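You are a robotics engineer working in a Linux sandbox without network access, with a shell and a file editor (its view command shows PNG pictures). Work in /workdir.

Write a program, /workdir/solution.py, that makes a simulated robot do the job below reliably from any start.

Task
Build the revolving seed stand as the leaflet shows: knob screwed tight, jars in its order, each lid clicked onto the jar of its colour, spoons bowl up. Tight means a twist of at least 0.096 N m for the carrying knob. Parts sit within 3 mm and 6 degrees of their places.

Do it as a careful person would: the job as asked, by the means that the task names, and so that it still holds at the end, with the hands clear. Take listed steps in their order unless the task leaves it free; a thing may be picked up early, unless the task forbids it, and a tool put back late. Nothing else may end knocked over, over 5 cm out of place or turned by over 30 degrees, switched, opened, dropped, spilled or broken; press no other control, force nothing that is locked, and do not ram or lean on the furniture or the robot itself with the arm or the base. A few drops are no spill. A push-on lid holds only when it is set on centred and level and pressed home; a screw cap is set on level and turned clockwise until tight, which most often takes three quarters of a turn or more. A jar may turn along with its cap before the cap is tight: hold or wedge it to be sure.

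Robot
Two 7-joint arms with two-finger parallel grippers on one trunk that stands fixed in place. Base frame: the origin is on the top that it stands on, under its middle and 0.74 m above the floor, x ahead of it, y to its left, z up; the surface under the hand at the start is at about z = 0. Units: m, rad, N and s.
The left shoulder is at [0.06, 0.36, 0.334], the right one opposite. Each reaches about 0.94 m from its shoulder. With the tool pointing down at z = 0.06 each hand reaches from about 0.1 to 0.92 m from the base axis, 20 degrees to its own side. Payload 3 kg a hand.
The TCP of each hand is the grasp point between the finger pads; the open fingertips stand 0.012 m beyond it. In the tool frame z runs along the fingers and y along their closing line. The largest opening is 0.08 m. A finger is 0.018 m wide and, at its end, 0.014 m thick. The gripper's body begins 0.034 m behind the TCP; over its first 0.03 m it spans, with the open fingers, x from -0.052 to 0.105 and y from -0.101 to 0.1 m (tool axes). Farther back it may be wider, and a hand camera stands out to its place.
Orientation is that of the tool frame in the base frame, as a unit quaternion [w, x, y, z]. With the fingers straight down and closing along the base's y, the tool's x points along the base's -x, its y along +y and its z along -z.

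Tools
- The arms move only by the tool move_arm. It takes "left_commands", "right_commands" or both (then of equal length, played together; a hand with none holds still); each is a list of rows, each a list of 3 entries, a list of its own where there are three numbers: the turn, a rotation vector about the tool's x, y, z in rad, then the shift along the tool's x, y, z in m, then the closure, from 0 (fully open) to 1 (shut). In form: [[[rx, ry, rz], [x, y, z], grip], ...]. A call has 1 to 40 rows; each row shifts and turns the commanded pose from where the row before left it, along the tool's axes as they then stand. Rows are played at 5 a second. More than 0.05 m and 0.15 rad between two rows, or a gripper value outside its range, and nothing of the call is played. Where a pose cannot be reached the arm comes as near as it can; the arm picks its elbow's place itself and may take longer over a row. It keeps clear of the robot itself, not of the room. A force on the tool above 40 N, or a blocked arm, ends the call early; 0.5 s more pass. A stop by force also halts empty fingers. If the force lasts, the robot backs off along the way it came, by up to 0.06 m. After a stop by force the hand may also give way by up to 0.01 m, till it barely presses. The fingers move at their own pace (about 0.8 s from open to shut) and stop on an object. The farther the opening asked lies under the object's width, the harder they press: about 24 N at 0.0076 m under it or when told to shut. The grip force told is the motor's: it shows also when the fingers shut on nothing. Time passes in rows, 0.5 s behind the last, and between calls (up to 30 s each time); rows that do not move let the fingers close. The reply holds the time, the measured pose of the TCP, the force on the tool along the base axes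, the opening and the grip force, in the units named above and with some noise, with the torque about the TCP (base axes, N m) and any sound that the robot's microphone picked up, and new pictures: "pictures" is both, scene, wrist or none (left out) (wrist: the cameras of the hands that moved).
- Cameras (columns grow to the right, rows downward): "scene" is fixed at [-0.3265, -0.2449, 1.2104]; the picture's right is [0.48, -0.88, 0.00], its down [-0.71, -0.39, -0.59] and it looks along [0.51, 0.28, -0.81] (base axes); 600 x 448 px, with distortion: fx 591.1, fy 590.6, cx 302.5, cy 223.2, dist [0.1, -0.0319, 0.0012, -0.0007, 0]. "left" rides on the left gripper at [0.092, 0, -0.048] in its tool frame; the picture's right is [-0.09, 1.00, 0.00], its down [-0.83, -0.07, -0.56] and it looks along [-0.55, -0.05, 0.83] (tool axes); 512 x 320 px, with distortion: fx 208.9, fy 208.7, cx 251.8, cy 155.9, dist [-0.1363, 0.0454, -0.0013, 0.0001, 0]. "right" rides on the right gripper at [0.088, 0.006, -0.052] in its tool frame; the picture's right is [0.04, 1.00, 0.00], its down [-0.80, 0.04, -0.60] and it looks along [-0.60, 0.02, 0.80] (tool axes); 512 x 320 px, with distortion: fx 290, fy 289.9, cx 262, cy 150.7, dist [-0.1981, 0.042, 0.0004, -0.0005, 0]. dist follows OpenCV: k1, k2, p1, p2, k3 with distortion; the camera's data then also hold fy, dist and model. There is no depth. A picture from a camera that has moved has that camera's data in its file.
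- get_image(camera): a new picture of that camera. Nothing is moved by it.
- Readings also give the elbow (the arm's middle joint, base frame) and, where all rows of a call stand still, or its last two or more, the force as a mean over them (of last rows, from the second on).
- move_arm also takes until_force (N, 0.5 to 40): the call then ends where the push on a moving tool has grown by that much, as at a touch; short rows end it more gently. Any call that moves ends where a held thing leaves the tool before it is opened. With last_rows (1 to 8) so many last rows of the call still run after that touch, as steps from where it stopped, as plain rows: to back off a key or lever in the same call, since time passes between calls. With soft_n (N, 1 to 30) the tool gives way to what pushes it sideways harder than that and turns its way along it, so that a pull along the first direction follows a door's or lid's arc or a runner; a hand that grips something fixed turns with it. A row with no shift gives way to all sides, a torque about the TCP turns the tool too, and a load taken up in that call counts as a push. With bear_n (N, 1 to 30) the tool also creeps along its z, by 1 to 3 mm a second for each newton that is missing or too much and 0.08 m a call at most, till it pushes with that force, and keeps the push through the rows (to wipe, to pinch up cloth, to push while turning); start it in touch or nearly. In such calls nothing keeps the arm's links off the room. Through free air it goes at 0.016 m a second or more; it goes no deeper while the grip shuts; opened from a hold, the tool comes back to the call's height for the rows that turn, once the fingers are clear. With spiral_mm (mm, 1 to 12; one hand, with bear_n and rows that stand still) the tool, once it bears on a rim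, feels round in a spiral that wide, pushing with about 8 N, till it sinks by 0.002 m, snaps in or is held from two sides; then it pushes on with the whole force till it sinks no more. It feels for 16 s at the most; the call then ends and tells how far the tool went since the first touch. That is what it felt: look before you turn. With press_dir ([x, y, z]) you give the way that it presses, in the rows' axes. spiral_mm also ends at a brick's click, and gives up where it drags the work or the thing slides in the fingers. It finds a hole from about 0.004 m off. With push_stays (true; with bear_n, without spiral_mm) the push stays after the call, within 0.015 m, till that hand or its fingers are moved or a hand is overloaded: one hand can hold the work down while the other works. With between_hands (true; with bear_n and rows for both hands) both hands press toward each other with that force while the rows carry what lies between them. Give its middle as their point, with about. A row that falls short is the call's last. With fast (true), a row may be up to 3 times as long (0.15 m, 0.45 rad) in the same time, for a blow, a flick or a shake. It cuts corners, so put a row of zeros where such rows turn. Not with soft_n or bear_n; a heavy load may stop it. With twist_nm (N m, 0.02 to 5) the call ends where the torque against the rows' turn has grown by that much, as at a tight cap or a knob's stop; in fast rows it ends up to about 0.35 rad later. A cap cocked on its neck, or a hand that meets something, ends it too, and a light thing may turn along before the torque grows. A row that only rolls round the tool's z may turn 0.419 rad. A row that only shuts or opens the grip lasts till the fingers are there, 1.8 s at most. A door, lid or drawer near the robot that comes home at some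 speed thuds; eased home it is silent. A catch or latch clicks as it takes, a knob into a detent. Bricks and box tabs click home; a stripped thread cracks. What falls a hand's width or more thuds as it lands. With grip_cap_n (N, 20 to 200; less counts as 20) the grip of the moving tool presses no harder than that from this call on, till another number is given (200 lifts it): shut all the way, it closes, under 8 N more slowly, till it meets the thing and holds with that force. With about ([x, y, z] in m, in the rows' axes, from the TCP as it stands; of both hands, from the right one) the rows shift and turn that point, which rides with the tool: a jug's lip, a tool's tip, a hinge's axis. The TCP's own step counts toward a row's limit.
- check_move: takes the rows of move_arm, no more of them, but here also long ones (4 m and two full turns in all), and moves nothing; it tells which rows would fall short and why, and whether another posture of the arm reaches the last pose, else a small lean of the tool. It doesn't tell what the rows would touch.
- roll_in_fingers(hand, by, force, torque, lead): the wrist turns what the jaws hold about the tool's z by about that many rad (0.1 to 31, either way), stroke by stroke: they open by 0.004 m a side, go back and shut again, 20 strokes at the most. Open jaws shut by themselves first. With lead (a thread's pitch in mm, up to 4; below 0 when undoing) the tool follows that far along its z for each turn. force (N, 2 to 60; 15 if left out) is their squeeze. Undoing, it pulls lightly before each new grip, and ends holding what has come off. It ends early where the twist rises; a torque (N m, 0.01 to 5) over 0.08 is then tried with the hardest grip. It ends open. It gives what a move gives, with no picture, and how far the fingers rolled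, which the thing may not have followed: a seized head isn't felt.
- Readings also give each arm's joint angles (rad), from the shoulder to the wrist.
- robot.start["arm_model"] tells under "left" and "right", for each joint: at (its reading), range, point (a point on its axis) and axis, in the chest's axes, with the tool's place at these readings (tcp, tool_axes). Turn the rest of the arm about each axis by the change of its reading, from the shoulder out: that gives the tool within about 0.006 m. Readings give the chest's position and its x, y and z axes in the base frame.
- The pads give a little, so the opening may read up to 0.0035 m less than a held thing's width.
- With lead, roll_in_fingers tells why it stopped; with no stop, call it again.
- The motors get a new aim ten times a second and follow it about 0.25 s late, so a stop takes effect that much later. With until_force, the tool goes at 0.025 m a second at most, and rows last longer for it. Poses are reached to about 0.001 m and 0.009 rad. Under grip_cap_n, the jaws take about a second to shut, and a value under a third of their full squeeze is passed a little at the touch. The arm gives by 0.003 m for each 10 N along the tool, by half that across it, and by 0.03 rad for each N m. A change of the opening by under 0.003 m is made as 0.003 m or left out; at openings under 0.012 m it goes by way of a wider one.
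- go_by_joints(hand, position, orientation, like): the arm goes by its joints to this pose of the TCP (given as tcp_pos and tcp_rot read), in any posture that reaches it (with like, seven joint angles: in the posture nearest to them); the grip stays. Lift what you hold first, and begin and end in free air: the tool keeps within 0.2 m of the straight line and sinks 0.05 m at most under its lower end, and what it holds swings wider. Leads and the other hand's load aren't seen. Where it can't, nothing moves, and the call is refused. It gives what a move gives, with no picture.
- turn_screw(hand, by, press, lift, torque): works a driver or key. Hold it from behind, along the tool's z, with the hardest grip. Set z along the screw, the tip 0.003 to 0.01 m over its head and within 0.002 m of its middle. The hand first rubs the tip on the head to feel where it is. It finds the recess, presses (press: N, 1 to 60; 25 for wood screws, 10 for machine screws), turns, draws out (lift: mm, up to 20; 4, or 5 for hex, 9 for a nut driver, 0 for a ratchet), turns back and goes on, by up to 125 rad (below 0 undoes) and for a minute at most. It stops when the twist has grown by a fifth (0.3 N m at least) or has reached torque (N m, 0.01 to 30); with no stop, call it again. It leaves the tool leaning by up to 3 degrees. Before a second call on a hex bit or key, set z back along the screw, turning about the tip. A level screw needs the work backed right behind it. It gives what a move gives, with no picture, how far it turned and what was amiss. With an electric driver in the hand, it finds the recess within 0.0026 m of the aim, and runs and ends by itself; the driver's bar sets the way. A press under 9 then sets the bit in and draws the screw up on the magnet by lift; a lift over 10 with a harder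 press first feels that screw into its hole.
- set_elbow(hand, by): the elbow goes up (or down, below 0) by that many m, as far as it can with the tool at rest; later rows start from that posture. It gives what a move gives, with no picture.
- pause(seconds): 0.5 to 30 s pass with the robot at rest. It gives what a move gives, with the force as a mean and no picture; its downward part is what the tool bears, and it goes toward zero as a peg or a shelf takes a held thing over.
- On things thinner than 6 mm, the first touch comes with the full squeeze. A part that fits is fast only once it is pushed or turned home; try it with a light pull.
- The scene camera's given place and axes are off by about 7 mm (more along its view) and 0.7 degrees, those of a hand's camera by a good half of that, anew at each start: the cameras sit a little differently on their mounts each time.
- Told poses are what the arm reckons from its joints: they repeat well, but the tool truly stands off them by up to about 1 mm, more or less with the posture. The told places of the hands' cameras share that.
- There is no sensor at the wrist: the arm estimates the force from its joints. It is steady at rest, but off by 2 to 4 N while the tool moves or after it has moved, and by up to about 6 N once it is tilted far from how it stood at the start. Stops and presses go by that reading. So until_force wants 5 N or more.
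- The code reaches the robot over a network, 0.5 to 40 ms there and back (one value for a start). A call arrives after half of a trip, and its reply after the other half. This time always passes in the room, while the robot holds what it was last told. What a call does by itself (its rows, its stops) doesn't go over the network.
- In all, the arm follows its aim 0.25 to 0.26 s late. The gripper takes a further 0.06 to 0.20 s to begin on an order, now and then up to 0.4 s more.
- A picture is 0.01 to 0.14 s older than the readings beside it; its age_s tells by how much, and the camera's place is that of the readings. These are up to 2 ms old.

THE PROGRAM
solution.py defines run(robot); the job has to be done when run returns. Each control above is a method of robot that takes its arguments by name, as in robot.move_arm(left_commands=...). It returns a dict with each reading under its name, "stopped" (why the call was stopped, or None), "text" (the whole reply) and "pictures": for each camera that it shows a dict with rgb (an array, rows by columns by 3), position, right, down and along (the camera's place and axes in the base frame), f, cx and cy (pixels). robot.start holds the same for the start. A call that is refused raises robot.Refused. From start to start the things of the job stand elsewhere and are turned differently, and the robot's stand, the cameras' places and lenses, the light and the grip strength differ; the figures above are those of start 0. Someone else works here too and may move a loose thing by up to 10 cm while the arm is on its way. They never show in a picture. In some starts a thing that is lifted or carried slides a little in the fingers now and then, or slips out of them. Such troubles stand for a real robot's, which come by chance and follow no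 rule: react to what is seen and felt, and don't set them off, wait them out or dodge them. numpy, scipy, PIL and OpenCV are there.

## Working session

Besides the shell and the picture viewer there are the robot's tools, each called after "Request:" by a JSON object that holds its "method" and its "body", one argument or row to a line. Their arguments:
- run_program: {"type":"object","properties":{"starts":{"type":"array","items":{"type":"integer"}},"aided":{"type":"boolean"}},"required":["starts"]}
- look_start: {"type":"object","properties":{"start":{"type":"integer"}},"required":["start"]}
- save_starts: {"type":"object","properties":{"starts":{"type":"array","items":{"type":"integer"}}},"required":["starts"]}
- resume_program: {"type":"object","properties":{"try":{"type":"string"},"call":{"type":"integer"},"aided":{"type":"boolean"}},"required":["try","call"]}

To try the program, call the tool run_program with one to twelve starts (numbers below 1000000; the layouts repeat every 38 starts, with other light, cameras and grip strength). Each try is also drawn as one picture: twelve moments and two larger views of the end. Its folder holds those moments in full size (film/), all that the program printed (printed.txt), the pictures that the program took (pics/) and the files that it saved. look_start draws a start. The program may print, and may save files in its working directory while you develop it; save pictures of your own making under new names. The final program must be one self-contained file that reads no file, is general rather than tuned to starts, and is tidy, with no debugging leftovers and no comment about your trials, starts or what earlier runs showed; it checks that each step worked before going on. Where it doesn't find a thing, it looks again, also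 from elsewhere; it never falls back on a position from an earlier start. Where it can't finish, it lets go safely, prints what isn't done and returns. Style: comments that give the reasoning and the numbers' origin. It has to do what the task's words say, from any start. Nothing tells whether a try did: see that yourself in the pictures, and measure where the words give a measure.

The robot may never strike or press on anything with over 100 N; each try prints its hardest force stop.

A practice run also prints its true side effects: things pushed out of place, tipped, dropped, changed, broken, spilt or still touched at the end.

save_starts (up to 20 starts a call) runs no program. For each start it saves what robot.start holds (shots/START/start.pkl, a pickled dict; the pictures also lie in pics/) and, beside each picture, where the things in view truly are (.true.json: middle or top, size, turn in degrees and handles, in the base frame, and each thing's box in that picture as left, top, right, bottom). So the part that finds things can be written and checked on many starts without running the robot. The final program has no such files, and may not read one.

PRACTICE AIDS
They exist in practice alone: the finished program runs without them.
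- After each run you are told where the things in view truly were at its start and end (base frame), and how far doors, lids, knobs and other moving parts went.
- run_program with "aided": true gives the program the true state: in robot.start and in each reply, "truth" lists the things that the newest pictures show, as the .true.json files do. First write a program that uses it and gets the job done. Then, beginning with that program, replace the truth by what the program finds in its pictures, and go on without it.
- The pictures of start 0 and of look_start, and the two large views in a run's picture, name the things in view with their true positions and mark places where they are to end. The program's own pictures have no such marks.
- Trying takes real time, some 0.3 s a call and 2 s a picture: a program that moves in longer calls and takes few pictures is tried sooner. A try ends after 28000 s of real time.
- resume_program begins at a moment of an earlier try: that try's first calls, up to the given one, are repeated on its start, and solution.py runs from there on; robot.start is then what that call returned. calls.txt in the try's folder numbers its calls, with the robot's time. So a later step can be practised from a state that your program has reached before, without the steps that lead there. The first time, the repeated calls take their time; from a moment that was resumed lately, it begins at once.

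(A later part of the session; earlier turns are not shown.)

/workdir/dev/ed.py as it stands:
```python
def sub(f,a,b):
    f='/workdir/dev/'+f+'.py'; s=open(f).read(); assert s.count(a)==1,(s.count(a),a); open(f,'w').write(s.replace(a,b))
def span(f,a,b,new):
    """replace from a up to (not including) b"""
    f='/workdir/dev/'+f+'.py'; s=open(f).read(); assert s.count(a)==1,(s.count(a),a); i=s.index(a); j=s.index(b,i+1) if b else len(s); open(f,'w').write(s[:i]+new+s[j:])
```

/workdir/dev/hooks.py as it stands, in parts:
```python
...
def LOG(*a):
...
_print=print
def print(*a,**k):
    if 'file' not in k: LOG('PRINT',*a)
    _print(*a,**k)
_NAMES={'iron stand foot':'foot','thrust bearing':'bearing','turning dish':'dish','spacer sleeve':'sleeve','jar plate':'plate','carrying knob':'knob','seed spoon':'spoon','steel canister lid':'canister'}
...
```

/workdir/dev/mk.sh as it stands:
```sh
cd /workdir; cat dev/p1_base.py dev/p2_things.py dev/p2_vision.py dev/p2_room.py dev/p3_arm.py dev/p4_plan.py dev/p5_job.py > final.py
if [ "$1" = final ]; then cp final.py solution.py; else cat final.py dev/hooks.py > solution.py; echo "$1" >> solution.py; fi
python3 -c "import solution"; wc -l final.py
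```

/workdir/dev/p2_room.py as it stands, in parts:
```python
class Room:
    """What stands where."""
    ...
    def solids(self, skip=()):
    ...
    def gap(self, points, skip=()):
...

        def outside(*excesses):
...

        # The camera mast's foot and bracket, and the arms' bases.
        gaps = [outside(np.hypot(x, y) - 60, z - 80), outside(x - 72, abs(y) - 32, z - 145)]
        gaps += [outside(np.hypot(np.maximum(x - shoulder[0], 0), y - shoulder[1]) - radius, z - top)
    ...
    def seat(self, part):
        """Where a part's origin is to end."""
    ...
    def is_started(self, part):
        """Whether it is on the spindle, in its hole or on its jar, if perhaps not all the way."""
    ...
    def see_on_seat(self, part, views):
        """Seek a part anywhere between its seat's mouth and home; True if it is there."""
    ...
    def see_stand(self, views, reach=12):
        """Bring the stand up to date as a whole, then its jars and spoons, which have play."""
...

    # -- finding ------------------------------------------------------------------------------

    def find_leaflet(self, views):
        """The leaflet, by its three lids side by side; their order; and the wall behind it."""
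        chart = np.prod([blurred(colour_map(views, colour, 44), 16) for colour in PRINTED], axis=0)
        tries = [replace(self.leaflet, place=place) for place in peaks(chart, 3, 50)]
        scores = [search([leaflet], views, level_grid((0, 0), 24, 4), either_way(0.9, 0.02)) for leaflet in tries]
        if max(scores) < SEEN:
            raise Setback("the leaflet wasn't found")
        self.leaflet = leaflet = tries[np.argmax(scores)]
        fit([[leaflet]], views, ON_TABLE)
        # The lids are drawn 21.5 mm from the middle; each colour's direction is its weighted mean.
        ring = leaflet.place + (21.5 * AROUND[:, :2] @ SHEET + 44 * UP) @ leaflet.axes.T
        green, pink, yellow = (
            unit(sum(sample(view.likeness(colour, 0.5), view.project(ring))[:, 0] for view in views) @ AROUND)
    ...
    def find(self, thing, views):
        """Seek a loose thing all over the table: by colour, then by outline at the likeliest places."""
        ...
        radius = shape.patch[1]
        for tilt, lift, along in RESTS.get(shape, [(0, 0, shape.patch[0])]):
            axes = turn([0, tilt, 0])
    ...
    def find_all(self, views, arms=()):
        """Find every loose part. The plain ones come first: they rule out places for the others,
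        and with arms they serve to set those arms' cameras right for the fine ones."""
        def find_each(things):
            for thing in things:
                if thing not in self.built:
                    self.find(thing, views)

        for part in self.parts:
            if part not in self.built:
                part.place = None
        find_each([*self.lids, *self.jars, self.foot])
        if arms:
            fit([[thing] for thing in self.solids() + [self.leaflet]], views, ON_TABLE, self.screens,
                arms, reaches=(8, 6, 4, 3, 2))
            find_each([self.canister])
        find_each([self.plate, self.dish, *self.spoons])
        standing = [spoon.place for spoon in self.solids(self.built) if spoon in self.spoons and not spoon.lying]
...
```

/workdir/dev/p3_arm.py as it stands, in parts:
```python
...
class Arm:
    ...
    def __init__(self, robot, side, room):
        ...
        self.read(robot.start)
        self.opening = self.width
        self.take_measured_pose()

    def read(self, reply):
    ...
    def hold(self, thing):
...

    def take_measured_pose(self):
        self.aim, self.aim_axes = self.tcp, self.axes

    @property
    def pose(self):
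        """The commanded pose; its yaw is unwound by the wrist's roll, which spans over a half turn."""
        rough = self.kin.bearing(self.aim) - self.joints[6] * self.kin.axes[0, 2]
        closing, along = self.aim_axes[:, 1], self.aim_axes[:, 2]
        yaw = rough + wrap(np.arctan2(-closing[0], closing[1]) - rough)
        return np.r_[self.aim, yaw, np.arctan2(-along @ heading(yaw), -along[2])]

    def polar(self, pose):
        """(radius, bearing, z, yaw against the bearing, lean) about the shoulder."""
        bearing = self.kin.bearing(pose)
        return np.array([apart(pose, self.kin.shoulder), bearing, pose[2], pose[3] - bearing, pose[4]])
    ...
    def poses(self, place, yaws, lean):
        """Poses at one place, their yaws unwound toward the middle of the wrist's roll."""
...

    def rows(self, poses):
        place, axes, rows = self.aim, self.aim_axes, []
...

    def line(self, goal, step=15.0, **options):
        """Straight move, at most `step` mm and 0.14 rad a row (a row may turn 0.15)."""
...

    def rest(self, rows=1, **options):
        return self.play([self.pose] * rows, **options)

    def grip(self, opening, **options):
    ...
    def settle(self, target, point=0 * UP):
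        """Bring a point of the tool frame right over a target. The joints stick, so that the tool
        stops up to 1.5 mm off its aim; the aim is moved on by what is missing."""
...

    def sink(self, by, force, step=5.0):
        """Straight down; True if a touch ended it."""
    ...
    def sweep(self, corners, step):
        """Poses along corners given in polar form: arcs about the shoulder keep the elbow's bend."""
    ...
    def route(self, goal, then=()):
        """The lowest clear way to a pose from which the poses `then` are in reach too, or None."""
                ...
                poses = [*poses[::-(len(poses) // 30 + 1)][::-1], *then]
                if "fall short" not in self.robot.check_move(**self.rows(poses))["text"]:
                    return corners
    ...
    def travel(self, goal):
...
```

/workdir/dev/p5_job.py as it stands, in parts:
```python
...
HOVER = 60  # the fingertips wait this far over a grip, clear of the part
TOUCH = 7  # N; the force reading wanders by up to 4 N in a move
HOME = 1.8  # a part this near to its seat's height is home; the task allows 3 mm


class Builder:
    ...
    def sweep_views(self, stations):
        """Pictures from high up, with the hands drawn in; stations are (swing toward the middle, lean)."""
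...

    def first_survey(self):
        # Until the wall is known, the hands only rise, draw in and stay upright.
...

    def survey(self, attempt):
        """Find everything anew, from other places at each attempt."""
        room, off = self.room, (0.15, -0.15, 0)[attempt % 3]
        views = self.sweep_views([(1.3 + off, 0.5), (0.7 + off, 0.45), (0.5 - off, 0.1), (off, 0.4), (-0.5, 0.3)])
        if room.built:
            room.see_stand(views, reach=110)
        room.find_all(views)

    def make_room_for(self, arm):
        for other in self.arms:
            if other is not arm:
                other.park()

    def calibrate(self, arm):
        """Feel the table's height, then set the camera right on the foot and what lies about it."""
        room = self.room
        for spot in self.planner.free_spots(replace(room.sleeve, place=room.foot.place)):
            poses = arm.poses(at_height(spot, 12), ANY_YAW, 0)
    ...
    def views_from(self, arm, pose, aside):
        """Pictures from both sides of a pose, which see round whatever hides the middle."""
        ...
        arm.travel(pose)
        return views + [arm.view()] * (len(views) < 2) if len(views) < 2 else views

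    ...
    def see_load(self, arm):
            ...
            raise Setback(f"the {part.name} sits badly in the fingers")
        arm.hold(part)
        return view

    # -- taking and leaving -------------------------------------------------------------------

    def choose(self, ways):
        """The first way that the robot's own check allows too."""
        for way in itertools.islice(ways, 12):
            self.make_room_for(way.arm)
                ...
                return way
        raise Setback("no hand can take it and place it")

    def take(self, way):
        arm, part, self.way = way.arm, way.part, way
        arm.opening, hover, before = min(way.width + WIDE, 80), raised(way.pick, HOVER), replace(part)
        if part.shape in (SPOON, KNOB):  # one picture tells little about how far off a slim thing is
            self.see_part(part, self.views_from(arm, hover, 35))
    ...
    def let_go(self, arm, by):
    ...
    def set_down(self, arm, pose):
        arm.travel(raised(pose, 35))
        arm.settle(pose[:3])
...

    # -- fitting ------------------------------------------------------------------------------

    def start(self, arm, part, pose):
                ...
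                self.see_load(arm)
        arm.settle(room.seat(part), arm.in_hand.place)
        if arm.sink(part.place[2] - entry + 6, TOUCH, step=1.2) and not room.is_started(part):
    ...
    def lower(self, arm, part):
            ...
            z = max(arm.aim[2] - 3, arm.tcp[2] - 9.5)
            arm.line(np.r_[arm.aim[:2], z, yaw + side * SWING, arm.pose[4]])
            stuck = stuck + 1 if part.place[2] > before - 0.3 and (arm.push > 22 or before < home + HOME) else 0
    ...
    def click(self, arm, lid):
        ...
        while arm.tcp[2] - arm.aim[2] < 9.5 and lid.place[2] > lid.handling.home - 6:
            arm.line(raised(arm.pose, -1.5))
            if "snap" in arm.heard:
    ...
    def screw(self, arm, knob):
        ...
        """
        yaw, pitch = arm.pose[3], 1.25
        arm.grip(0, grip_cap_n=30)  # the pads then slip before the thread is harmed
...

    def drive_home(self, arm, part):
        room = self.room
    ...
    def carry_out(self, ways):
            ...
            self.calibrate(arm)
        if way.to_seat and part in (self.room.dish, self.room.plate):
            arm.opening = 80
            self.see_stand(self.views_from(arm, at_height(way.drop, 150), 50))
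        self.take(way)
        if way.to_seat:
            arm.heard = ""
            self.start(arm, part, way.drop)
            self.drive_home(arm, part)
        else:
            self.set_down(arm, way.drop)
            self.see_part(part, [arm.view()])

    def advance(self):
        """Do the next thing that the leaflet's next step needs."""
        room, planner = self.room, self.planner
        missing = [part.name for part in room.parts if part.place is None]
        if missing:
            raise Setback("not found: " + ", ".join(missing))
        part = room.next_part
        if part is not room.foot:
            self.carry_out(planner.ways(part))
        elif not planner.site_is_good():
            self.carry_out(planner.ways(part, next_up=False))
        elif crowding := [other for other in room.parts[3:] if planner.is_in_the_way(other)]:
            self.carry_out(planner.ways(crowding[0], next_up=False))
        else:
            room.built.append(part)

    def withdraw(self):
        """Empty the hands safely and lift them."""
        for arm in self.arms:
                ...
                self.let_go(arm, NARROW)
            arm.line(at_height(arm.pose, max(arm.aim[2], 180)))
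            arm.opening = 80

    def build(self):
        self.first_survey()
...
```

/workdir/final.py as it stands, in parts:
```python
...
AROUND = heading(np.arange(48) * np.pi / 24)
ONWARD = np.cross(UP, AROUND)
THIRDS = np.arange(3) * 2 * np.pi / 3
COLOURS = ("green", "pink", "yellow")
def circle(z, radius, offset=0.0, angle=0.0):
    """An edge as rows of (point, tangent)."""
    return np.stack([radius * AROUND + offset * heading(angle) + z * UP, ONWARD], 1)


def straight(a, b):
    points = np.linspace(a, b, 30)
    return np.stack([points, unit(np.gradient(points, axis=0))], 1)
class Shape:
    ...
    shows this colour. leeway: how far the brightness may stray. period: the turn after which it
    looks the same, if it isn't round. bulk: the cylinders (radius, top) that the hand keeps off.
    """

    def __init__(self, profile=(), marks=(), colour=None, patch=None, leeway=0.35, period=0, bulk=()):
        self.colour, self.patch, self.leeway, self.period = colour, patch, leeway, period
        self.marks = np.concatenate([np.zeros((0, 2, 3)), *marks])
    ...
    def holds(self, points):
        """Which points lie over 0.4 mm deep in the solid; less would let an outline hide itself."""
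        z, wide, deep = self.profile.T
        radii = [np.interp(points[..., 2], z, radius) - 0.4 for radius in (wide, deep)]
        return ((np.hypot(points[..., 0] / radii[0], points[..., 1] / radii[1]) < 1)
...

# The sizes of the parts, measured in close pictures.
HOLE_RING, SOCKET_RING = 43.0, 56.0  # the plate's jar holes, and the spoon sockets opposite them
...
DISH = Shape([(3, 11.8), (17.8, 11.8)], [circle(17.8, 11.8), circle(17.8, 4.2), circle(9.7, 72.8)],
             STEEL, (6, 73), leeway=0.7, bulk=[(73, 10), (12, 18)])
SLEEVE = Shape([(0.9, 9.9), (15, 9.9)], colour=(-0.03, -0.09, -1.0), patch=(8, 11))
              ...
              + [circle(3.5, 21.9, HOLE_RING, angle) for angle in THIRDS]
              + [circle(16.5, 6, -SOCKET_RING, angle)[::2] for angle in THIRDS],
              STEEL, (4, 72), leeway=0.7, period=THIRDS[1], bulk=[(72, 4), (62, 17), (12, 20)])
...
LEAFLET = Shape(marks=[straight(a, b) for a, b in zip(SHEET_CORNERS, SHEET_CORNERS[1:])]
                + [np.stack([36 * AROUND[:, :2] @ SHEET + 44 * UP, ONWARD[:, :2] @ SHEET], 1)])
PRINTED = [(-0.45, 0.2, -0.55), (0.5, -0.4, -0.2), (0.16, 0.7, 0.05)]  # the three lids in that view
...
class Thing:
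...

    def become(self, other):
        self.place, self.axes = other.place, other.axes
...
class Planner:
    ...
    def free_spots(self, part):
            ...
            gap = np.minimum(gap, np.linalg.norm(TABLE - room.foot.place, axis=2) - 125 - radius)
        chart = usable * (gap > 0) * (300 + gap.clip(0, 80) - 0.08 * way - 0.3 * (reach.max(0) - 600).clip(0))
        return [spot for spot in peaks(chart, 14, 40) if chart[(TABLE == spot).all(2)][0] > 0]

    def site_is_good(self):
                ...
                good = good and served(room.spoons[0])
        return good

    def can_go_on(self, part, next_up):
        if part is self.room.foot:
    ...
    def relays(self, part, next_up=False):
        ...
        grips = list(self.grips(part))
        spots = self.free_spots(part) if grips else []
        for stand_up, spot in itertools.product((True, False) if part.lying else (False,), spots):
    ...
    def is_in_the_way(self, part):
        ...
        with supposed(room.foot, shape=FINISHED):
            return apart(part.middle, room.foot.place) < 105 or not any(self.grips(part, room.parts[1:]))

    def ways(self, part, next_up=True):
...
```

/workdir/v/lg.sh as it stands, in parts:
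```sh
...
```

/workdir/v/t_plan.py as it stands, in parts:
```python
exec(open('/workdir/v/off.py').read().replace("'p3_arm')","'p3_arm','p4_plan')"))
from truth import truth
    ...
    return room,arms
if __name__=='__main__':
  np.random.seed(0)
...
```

```bash
cd /workdir; grep -l roll_in runs/*/calls.txt
```

```text
runs/017_start15/calls.txt
runs/018_start15/calls.txt
runs/019_start15/calls.txt
runs/020_start15/calls.txt
runs/021_start15/calls.txt
```

```bash
cd /workdir && cat > v/show.py <<'E'
# show.py run start i j k ... -> /tmp/s.png with believed outlines
exec(open('/workdir/v/off.py').read())
def load(run,st): return pickle.load(open(f'/workdir/runs/{run}_start{st}/log.pkl','rb'))
def state(L,i,j=None):
    j=min(i+2,len(L)-1) if j is None else j
    R=Room(); R.shoulders=SH; p=L[j]
    for t in R.parts+[R.leaflet,R.wall,R.block,R.canister]: t.place,t.axes=p['things'][t.name]
    R.built=[t for t in R.parts if t.name in p['built']]; R.clockwise=True
    return R
def view(L,i,j=None):
    p=L[i]; q=p if j is None else L[j]; a=FA(p['hand'],q['table']); a.mount=q['mount']; return views_of([p],{p['hand']:a})[0]
if __name__=='__main__' and len(sys.argv)>3 and sys.argv[0].endswith('show.py'):
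    L=load(*sys.argv[1:3]); ims=[]
    for s in sys.argv[3:]:
        i=int(s.split(':')[0]); R=state(L,i,int(s.split(':')[1]) if ':' in s else i)
        im=draw(view(L,i),R.solids(),2,R.screens).copy(); cv2.putText(im,s,(10,30),0,1,(0,255,0),2); ims.append(im)
    cv2.imwrite('/tmp/s.png',mont(ims,2 if len(ims)<5 else 3,.85 if len(ims)<5 else .6))
E
OMP_NUM_THREADS=1 python3 v/show.py 024 15 38:40 39:40 42:44 47:49
```

```text
(no output)
```

View /tmp/s.png

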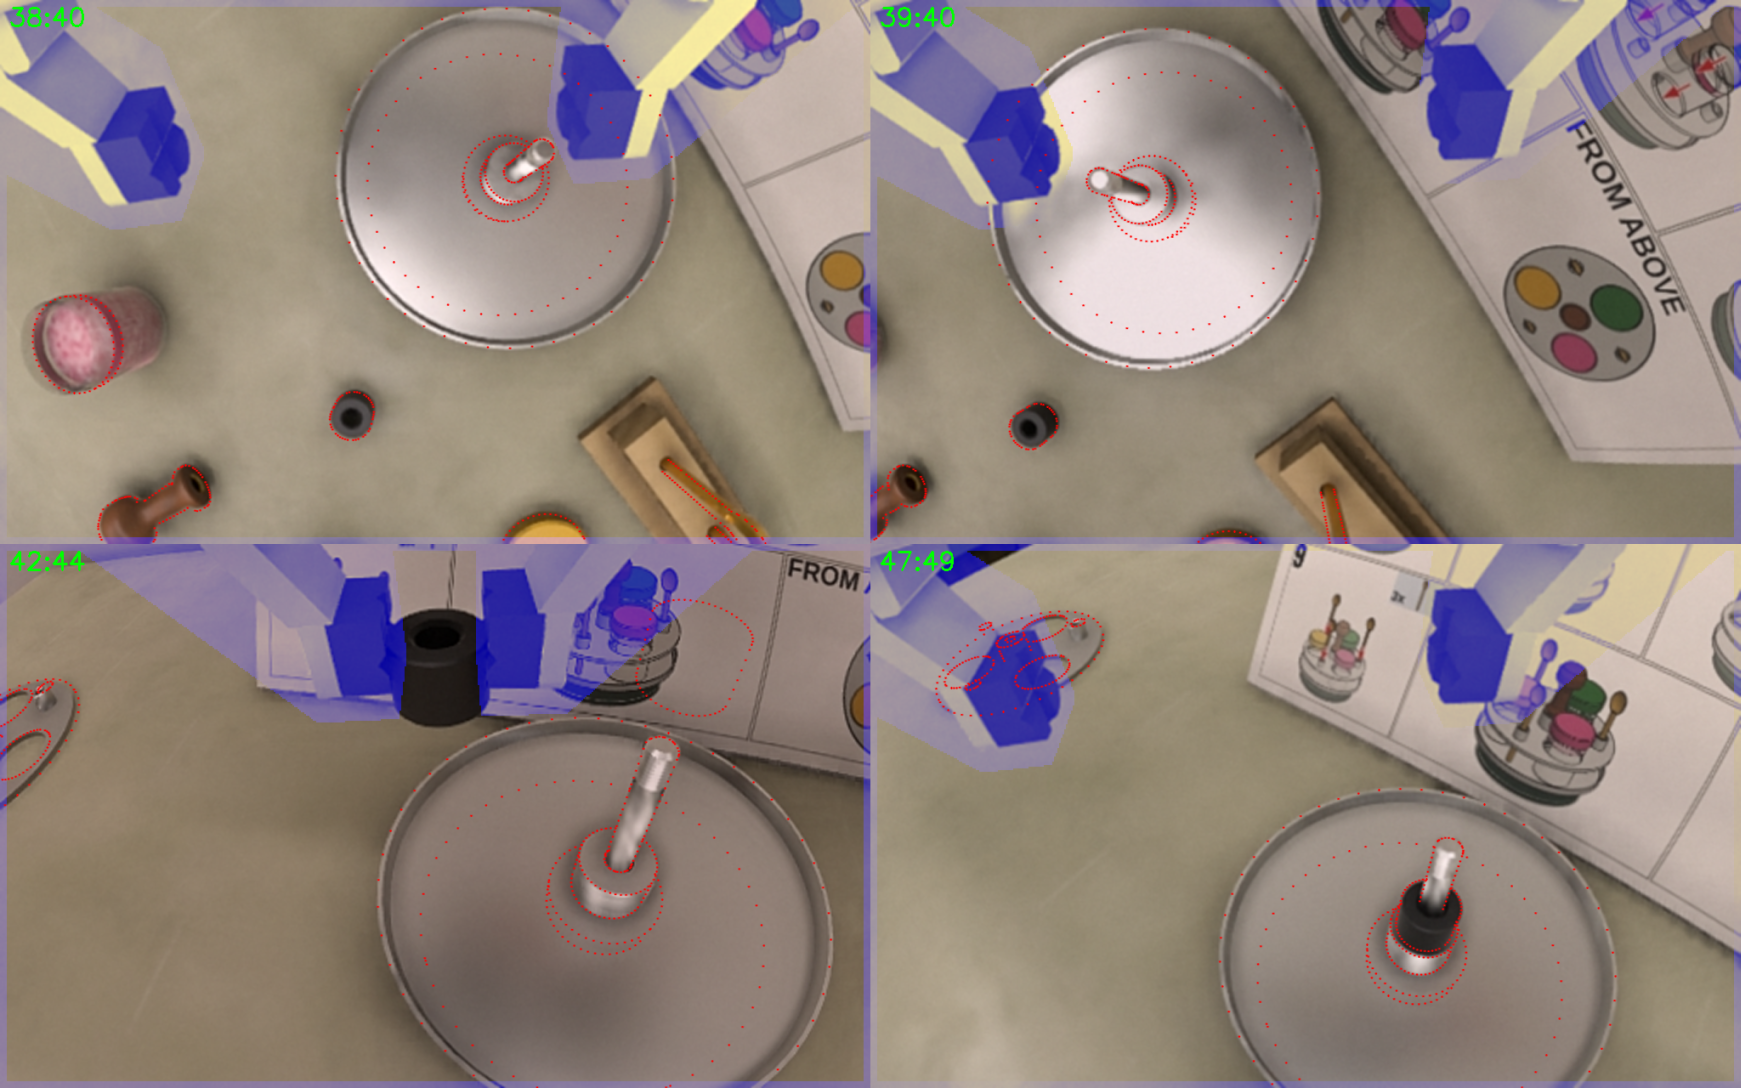

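```bash
cd /workdir && OMP_NUM_THREADS=1 python3 v/show.py 024 1 0:12 1:12 2:12 8:12 15 16
```

```text
(no output)
```

View /tmp/s.png

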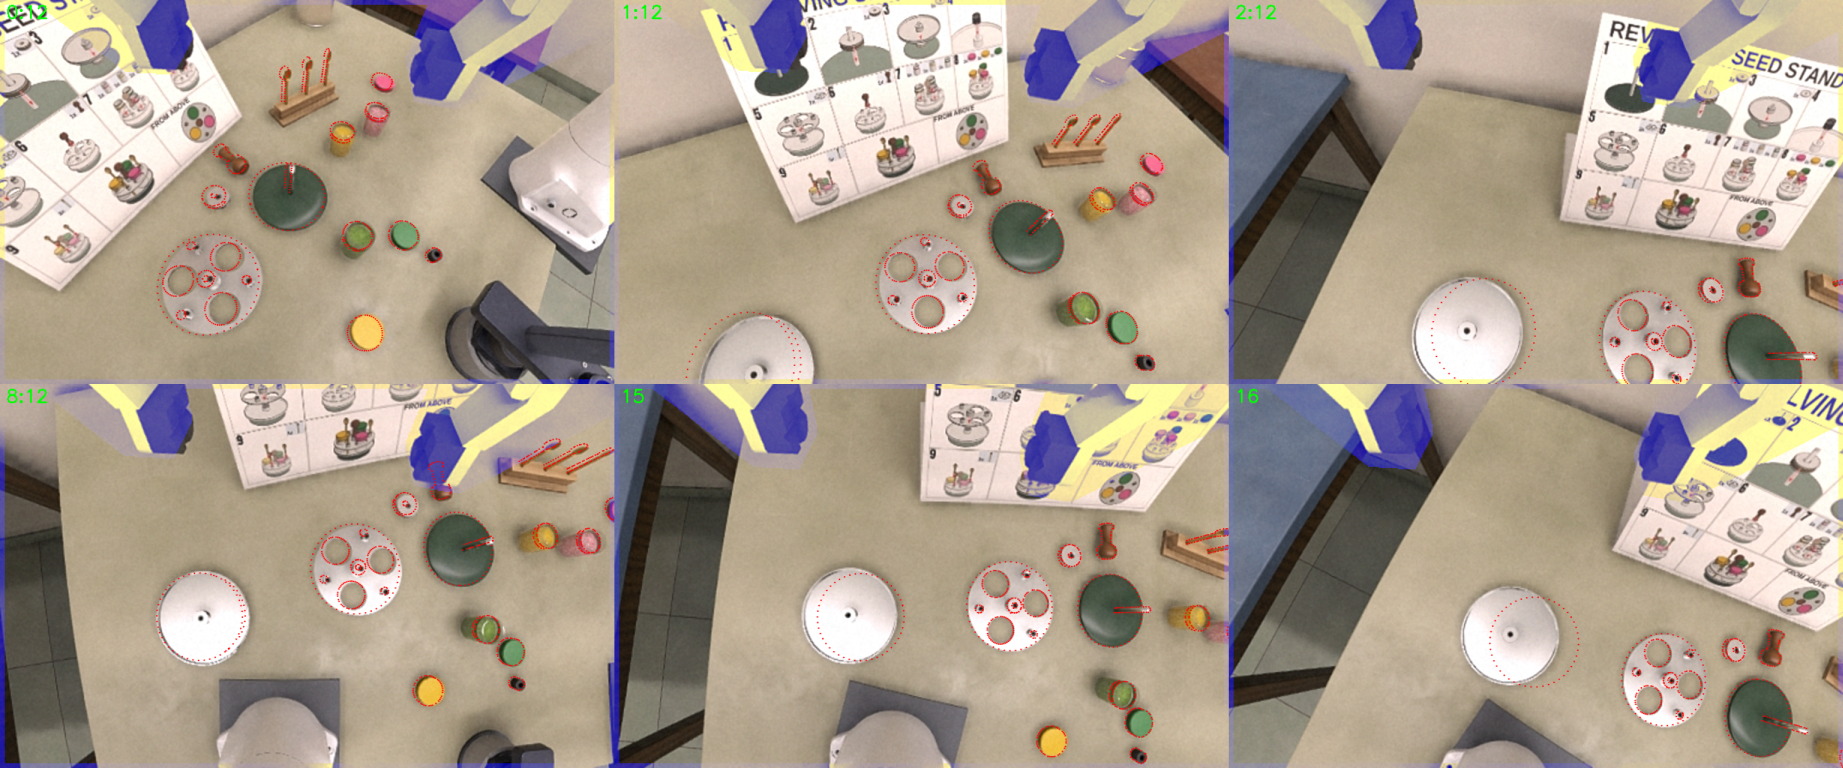

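```bash
cd /workdir
python3 - <<'E'
import sys; sys.path.insert(0,'/workdir/dev')
from ed import *
# ---- things
span('p2_things','''    """An edge as rows of''','''def straight''','''    """An edge as rows of (point, tangent)."""
    around = heading(np.linspace(0, 2 * np.pi, int(np.clip(6 * radius, 24, 144)), endpoint=False))
    return np.stack([radius * around + offset * heading(angle) + z * UP, np.cross(UP, around)], 1)


''')
sub('p2_things','''ONWARD = np.cross(UP, AROUND)
''','')
sub('p2_things','''[np.stack([36 * AROUND[:, :2] @ SHEET + 44 * UP, ONWARD[:, :2] @ SHEET], 1)])''','''[circle(0, 36)[::3, :, :2] @ SHEET + [44 * UP, 0 * UP]])''')
sub('p2_things','''-SOCKET_RING, angle)[::2]''','''-SOCKET_RING, angle)''')
sub('p2_things','''that the hand keeps off.
''','''that the hand keeps off.
    tray: the radius of a thin floor that hides what is under it.
''')
sub('p2_things','''period=0, bulk=()):
        self.colour, self.patch, self.leeway, self.period = colour, patch, leeway, period''','''period=0, bulk=(), tray=0):
        self.colour, self.patch, self.leeway, self.period, self.tray = colour, patch, leeway, period, tray''')
span('p2_things','''        z, wide, deep = self.profile.T
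        radii''','''# The sizes''','''        (x, y, z), (levels, wide, deep) = np.moveaxis(points, -1, 0), self.profile.T
        within = np.hypot(x / np.interp(z, levels, wide - 0.4), y / np.interp(z, levels, deep - 0.4)) < 1
        in_tray = (np.hypot(x, y) < self.tray) & (z > 0) & (z < 2.6)
        return in_tray | within & (z > levels[0] + 0.4) & (z < levels[-1] - 0.4)


''')
sub('p2_things','''bulk=[(73, 10), (12, 18)])''','''bulk=[(73, 10), (12, 18)], tray=72)''')
sub('p2_things','''    def become(self''','''    @property
    def rests(self):
        return RESTS.get(self.shape, [(0, 0, self.shape.patch[0])])

    def come_to_rest(self):
        """Let go on the table, it drops into the nearest of its resting poses."""
        tilt, lift, _ = min(self.rests, key=lambda rest: abs(rest[0] - self.tilt))
        yaw = np.arctan2(self.axes[1, 2], self.axes[0, 2]) if tilt else self.yaw
        self.place, self.axes = at_height(self.place, lift), turn(yaw * UP) @ turn([0, tilt, 0])

    def become(self''')
# ---- room
sub('p2_room','''RESTS.get(shape, [(0, 0, shape.patch[0])])''','thing.rests')
sub('p2_room','''            find_each([self.canister])
        find_each([self.plate, self.dish, *self.spoons])''','''        find_each([self.plate, self.dish, *self.spoons] + [self.canister] * bool(arms))''')
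sub('p2_room','''        # The camera mast's foot and bracket, and the arms' bases.
        gaps = [outside(np.hypot(x, y) - 60, z - 80), outside(x - 72, abs(y) - 32, z - 145)]''','''        # The camera mast's foot, bracket and post, and the arms' bases.
        gaps = [outside(np.hypot(x, y) - 60, z - 80), outside(x - 72, abs(y) - 32, z - 145),
                outside(np.hypot(x + 0.23 * (z - 100), y) - 50)]''')
# ---- arm
span('p3_arm','''    def take_measured_pose''','''    @property
    def pose''','''    def trust_reading(self, share):
        """Draw the reckoned command toward the reading."""
        self.aim = self.aim + share * (self.tcp - self.aim)
        self.aim_axes = self.aim_axes @ turn(share * turn_between(self.aim_axes, self.axes))

''')
sub('p3_arm','''        self.opening = self.width
        self.take_measured_pose()''','''        self.aim, self.aim_axes, self.opening = self.tcp, self.axes, self.width''')
span('p3_arm','''    def rows(self''','''    def line(''','''    def steps(self, poses):
        """The turn and shift from each pose to the next, in the tool's axes."""
        place, axes = self.aim, self.aim_axes
        for pose, next_axes in zip(poses, tool_axes(poses)):
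            yield turn_between(axes, next_axes), (pose[:3] - place) @ axes
            place, axes = pose[:3], next_axes

    def rows(self, steps):
        closure = float(np.clip(1 - self.opening / 80, 0, 1))
        return {self.side + "_commands": [[rotation.tolist(), (shift / 1000).tolist(), closure]
                                          for rotation, shift in steps]}

    def send(self, rows, pushing=False, **options):
        """One call of move_arm. True if a touch or twist that was asked for ended it."""
        reply = self.robot.move_arm(**rows, **options)
        self.read(reply)
        why = reply["stopped"] or ("out of reach" if "out of reach" in self.text else "")
        if "row's line" in why or "bear_n" in options:
            self.aim = at_height(self.aim, self.tcp[2])
        if "row's line" not in why:
            # Each stop puts the reckoning off by a millimetre or so; free moves make up for that.
            self.trust_reading(1 if why or "spiral_mm" in options else 0 if pushing else 0.3)
        # Even a slow touch on something hard can jolt the reading past the force limit.
        if why and "asked" not in why and not ("its limit" in why and "until_force" in options):
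            raise Setback(f"the {self.side} arm {why.split(';')[0]}")
        return bool(why)

    def play(self, poses, **options):
        """Move through poses, one a row."""
        for part in np.array_split(np.array(poses), -(-len(poses) // 40)):
            rows = self.rows(self.steps(part))
            self.aim, self.aim_axes = part[-1, :3], tool_axes(part[-1])
            if self.send(rows, **options):
                return True
        return False

''')
sub('p3_arm','''    def rest(self, rows=1, **options):
        return self.play([self.pose] * rows, **options)''','''    def rest(self, count=1, **options):
        return self.send(self.rows([(0 * UP, 0 * UP)] * count), pushing=True, **options)''')
sub('p3_arm','''check_move(**self.rows(poses))''','''check_move(**self.rows(self.steps(poses)))''')
span('p3_arm','''        """Bring a point of the tool''','''    def sink''','''        """Bring a point of the tool frame right to a target. The joints stick, so that the tool
        stops up to 1.5 mm off its aim; the aim is moved on by most of what is missing."""
        for _ in range(4):
            miss = target - self.tcp - self.axes @ point
            if np.linalg.norm(miss * [1, 1, 0.5]) < 0.6:
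                break
            self.line(self.pose + np.r_[0.7 * miss, 0, 0], 5)

''')
# ---- plan
sub('p4_plan','''- 0.08 * way - 0.3 * (reach.max(0) - 600).clip(0))''','''- 0.08 * way - 0.3 * (reach.max(0) - 600).clip(0)
                                      - 0.6 * (300 - TABLE[..., 0]).clip(0))''')
sub('p4_plan','''        return good

    def can_go_on''','''        return good and not any(map(self.is_in_the_way, room.spoons))

    def can_go_on''')
sub('p4_plan','''if grips else []''','''if grips and part.shape is not SPOON else []''')
sub('p4_plan','''            return apart(part.middle, room.foot.place) < 105 or not any(self.grips(part, room.parts[1:]))
''','''            return part.place is not None and (apart(part.middle, room.foot.place) < 105
                                               or not any(self.grips(part, room.parts[1:])))

    def in_seat(self, part):
        """The ways to take hold of a part again that has stopped short of home."""
        found = []
        for arm, lean in itertools.product(self.arms, part.handling.leans):
            cost, drop = self.seating(arm, part, lean)
            pick = np.r_[part.along(grip_height(part, lean)), drop[3:]]
            found.append(Way(cost + 5 * abs(lean), part, arm, pick, part.handling.width, lean, drop, True))
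        return cheapest(found)
''')
# ---- job
span('p5_job','''    def first_survey''','''    def make_room_for''','''    def survey(self, attempt):
        """Find everything anew, from other places at each attempt."""
        room, off, views = self.room, (0, 0.15, -0.15)[attempt % 3], []
        if room.leaflet.place is None:
            # Until the wall is known, the hands only rise, draw in and stay upright.
            for arm in self.arms:
                start = arm.polar(arm.pose)
                arm.play(arm.sweep([start, at_height(start, 390), np.r_[280, start[1], 390, start[3:]]], 40))
            views += self.sweep_views([(0.8 + off, 0), (0.3 + off, 0), (-0.3, 0)])
            room.find_leaflet(views)
        upright = [(0.5 - off, 0.1), (-0.5, 0.3)] * (not views)
        views += self.sweep_views([(1.35 + off, 0.45), (0.75 + off, 0.45), (0.1 + off, 0.45), *upright])
        if room.built:
            room.find_stand(views)
        room.find_all(views, [arm for arm in self.arms if not arm.calibrated])

''')
sub('p2_room','''[self.canister] * bool(arms))''','''[self.canister] * (self.canister.place is None))''')
sub('p2_room','''    # -- finding ------------------------------------------------------------------------------
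''','''    # -- finding ------------------------------------------------------------------------------

    def find_stand(self, views):
        """The stand, where it was or else within reach of a push; and whether the next part is on it."""
        part, before = self.next_part, [replace(thing) for thing in self.built]
        if part is not None and not self.see_on_seat(part, views):
            part.place = None
        if self.see_stand(views) < SEEN + 0.1 and self.see_stand(views, reach=110) < SEEN:
            for thing, was in zip(self.built, before):
                thing.become(was)
            if self.built != [self.foot]:
                raise Setback("the stand wasn't found")
            self.built.clear()
''')
span('p2_room','''        def find_each(things):''','''        find_each([*self.lids''','''        def find_each(things):
            for thing in things:
                if thing.place is None:
                    self.find(thing, views)

        for part in self.parts:
            if part not in self.built and not self.is_started(part):
                part.place = None
''')
sub('p2_room','''*self.spoons] + [self.canister] * (self.canister.place is None))''','''*self.spoons, self.canister])''')
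sub('p2_room','''for thing in self.solids() + [self.leaflet]]''','''for thing in self.solids(self.built[1:]) + [self.leaflet]]''')
sub('p5_job','''        return views + [arm.view()] * (len(views) < 2) if len(views) < 2 else views''','''        return views if len(views) == 2 else views + [arm.view()]''')
span('p5_job','''        for way in itertools.islice(ways, 12):''','''        raise Setback("no hand''','''        refused = []
        for way in ways:
            if len(refused) < 20 and not any(pose is way.pick for pose in refused):
                self.make_room_for(way.arm)
                barred = [pose for pose in (way.pick, way.drop) if not way.arm.route(raised(pose, HOVER), [pose])]
                if not barred:
                    return way
                refused += barred
''')
sub('p5_job','''        arm.opening, hover, before = min(way.width + WIDE, 80), raised(way.pick, HOVER), replace(part)
''','''        arm.opening = min(way.width + (NARROW if self.room.is_started(part) else WIDE), 80)
        hover, before = raised(way.pick, HOVER), replace(part)
''')
sub('p5_job','''        arm.hold(part)
        arm.line(raised(arm.pose, 35), 6)
        self.see_load(arm)
''','''        arm.hold(part)

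    def lift(self, arm):
        arm.line(raised(arm.pose, 35), 6)
        self.see_load(arm)
''')
span('p5_job','''        arm.travel(raised(pose, 35))''','''    # -- fitting''','''        part = arm.load
        arm.travel(raised(pose, 35))
        arm.settle(raised(pose, 35)[:3])
        if not arm.sink(30, TOUCH):
            arm.sink(10, TOUCH, step=1.5)
        self.let_go(arm, WIDE)
        part.come_to_rest()

''')
sub('p5_job','''        arm.settle(room.seat(part), arm.in_hand.place)''','''        arm.settle(at_height(room.seat(part), entry + 3), arm.in_hand.place)''')
sub('p5_job','''yaw + side * SWING, arm.pose[4]])''','''yaw + side * SWING, arm.pose[4]], pushing=True)''')
sub('p5_job','''            arm.line(raised(arm.pose, -1.5))''','''            arm.line(raised(arm.pose, -1.5), pushing=True)''')
span('p5_job','''        yaw, pitch = arm.pose[3], 1.25''','''    def drive_home''','''        yaw, home, proofs = arm.pose[3], knob.handling.home, 0
        arm.grip(0, grip_cap_n=30)  # the pads then slip before the thread is harmed
        for _ in range(34):  # the thread takes 6 turns; the rest is for it to catch
            goal = np.r_[arm.aim[:2], arm.tcp[2] - 1, yaw - STROKE, 0]
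            if knob.place[2] > home + 4.5:  # it is pressed on until the thread has surely caught
                arm.line(goal, pushing=True, bear_n=8)
            elif arm.line(goal, pushing=True, twist_nm=0.2):
                arm.line(arm.pose - [0, 0, 0, 0.12, 0], pushing=True)
            loaded, axis = arm.twist, arm.tcp
            arm.load = None
            arm.grip(knob.handling.width + NARROW)
            twist = abs(loaded - arm.twist)
            proofs = proofs + 1 if twist > 0.13 and knob.place[2] < home + 4.5 else 0
            if proofs == 2:
                arm.rest(grip_cap_n=200)
                print(f"The knob is tight: it bore {twist:.2f} N m.")
                return
            arm.line(np.r_[axis, yaw, 0])
            arm.settle(axis)
            arm.grip(0)
            if abs(arm.width - knob.handling.width) > 3:
                raise Setback("the knob has left the spindle")
            arm.hold(knob)
        raise Setback("the knob doesn't get tight")

''')
span('p5_job','''        if way.to_seat and part in (self.room.dish''','''    def withdraw''','''        if way.to_seat and part in (self.room.dish, self.room.plate):
            arm.opening = 80
            self.see_stand(self.views_from(arm, at_height(way.drop, 150), 50))
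        self.take(way)
        if not way.to_seat:
            self.lift(arm)
            self.set_down(arm, way.drop)
            self.see_part(part, [arm.view()])
            return
        if not self.room.is_started(part):
            self.lift(arm)
            arm.heard = ""
            self.start(arm, part, way.drop)
        self.drive_home(arm, part)

    def advance(self):
        """Do the next thing that the leaflet's next step needs."""
        room, planner, part = self.room, self.planner, self.room.next_part
        if part.place is None:
            raise Setback(f"the {part.name} wasn't found")
        if part is not room.foot:
            self.carry_out(planner.in_seat(part) if room.is_started(part) else planner.ways(part))
        elif not planner.site_is_good():
            self.carry_out(planner.ways(part, next_up=False))
        elif crowding := [other for other in room.parts[3:] if planner.is_in_the_way(other)]:
            self.carry_out(planner.ways(crowding[0], next_up=False))
        else:
            room.built.append(part)

''')
span('p5_job','''    def build(self):''',None,'''    def build(self, troubles):
        steps = iter(range(MOST_STEPS))
        for attempt in range(MOST_ATTEMPTS):
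            try:
                self.withdraw()
                self.survey(attempt)
                for _ in steps:
                    if self.room.next_part is None:
                        break
                    self.advance()
                return
            except troubles as trouble:
                print(f"Setback: {trouble}.")


def run(robot):
    builder, troubles = Builder(robot), (Setback, robot.Refused)
    builder.build(troubles)
    for last_move in (builder.withdraw, *(arm.park for arm in builder.arms)):
        with suppress(*troubles):
            last_move()
    left = [part.name for part in builder.room.parts if part not in builder.room.built]
    print("Not done: " + ", ".join(left) if left else "The stand is built.")
''')
sub('p5_job','''the task allows 3 mm
''','''the task allows 3 mm
MOST_ATTEMPTS, MOST_STEPS = 14, 50
''')
sub('p5_job','''            arm.line(at_height(arm.pose, max(arm.aim[2], 180)))
''','''            if arm.aim[2] < 180:
                arm.line(at_height(arm.pose, 180))
''')
sub('hooks',"if 'file' not in k: LOG('PRINT',*a)\n    _print(*a,**k)","if 'file' not in k: LOG('PRINT',*a); a=[a[0][:70]]\n    _print(*a,**k)")
E
sh dev/mk.sh "MOST_ATTEMPTS=3"
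```

```text
1475 final.py
```

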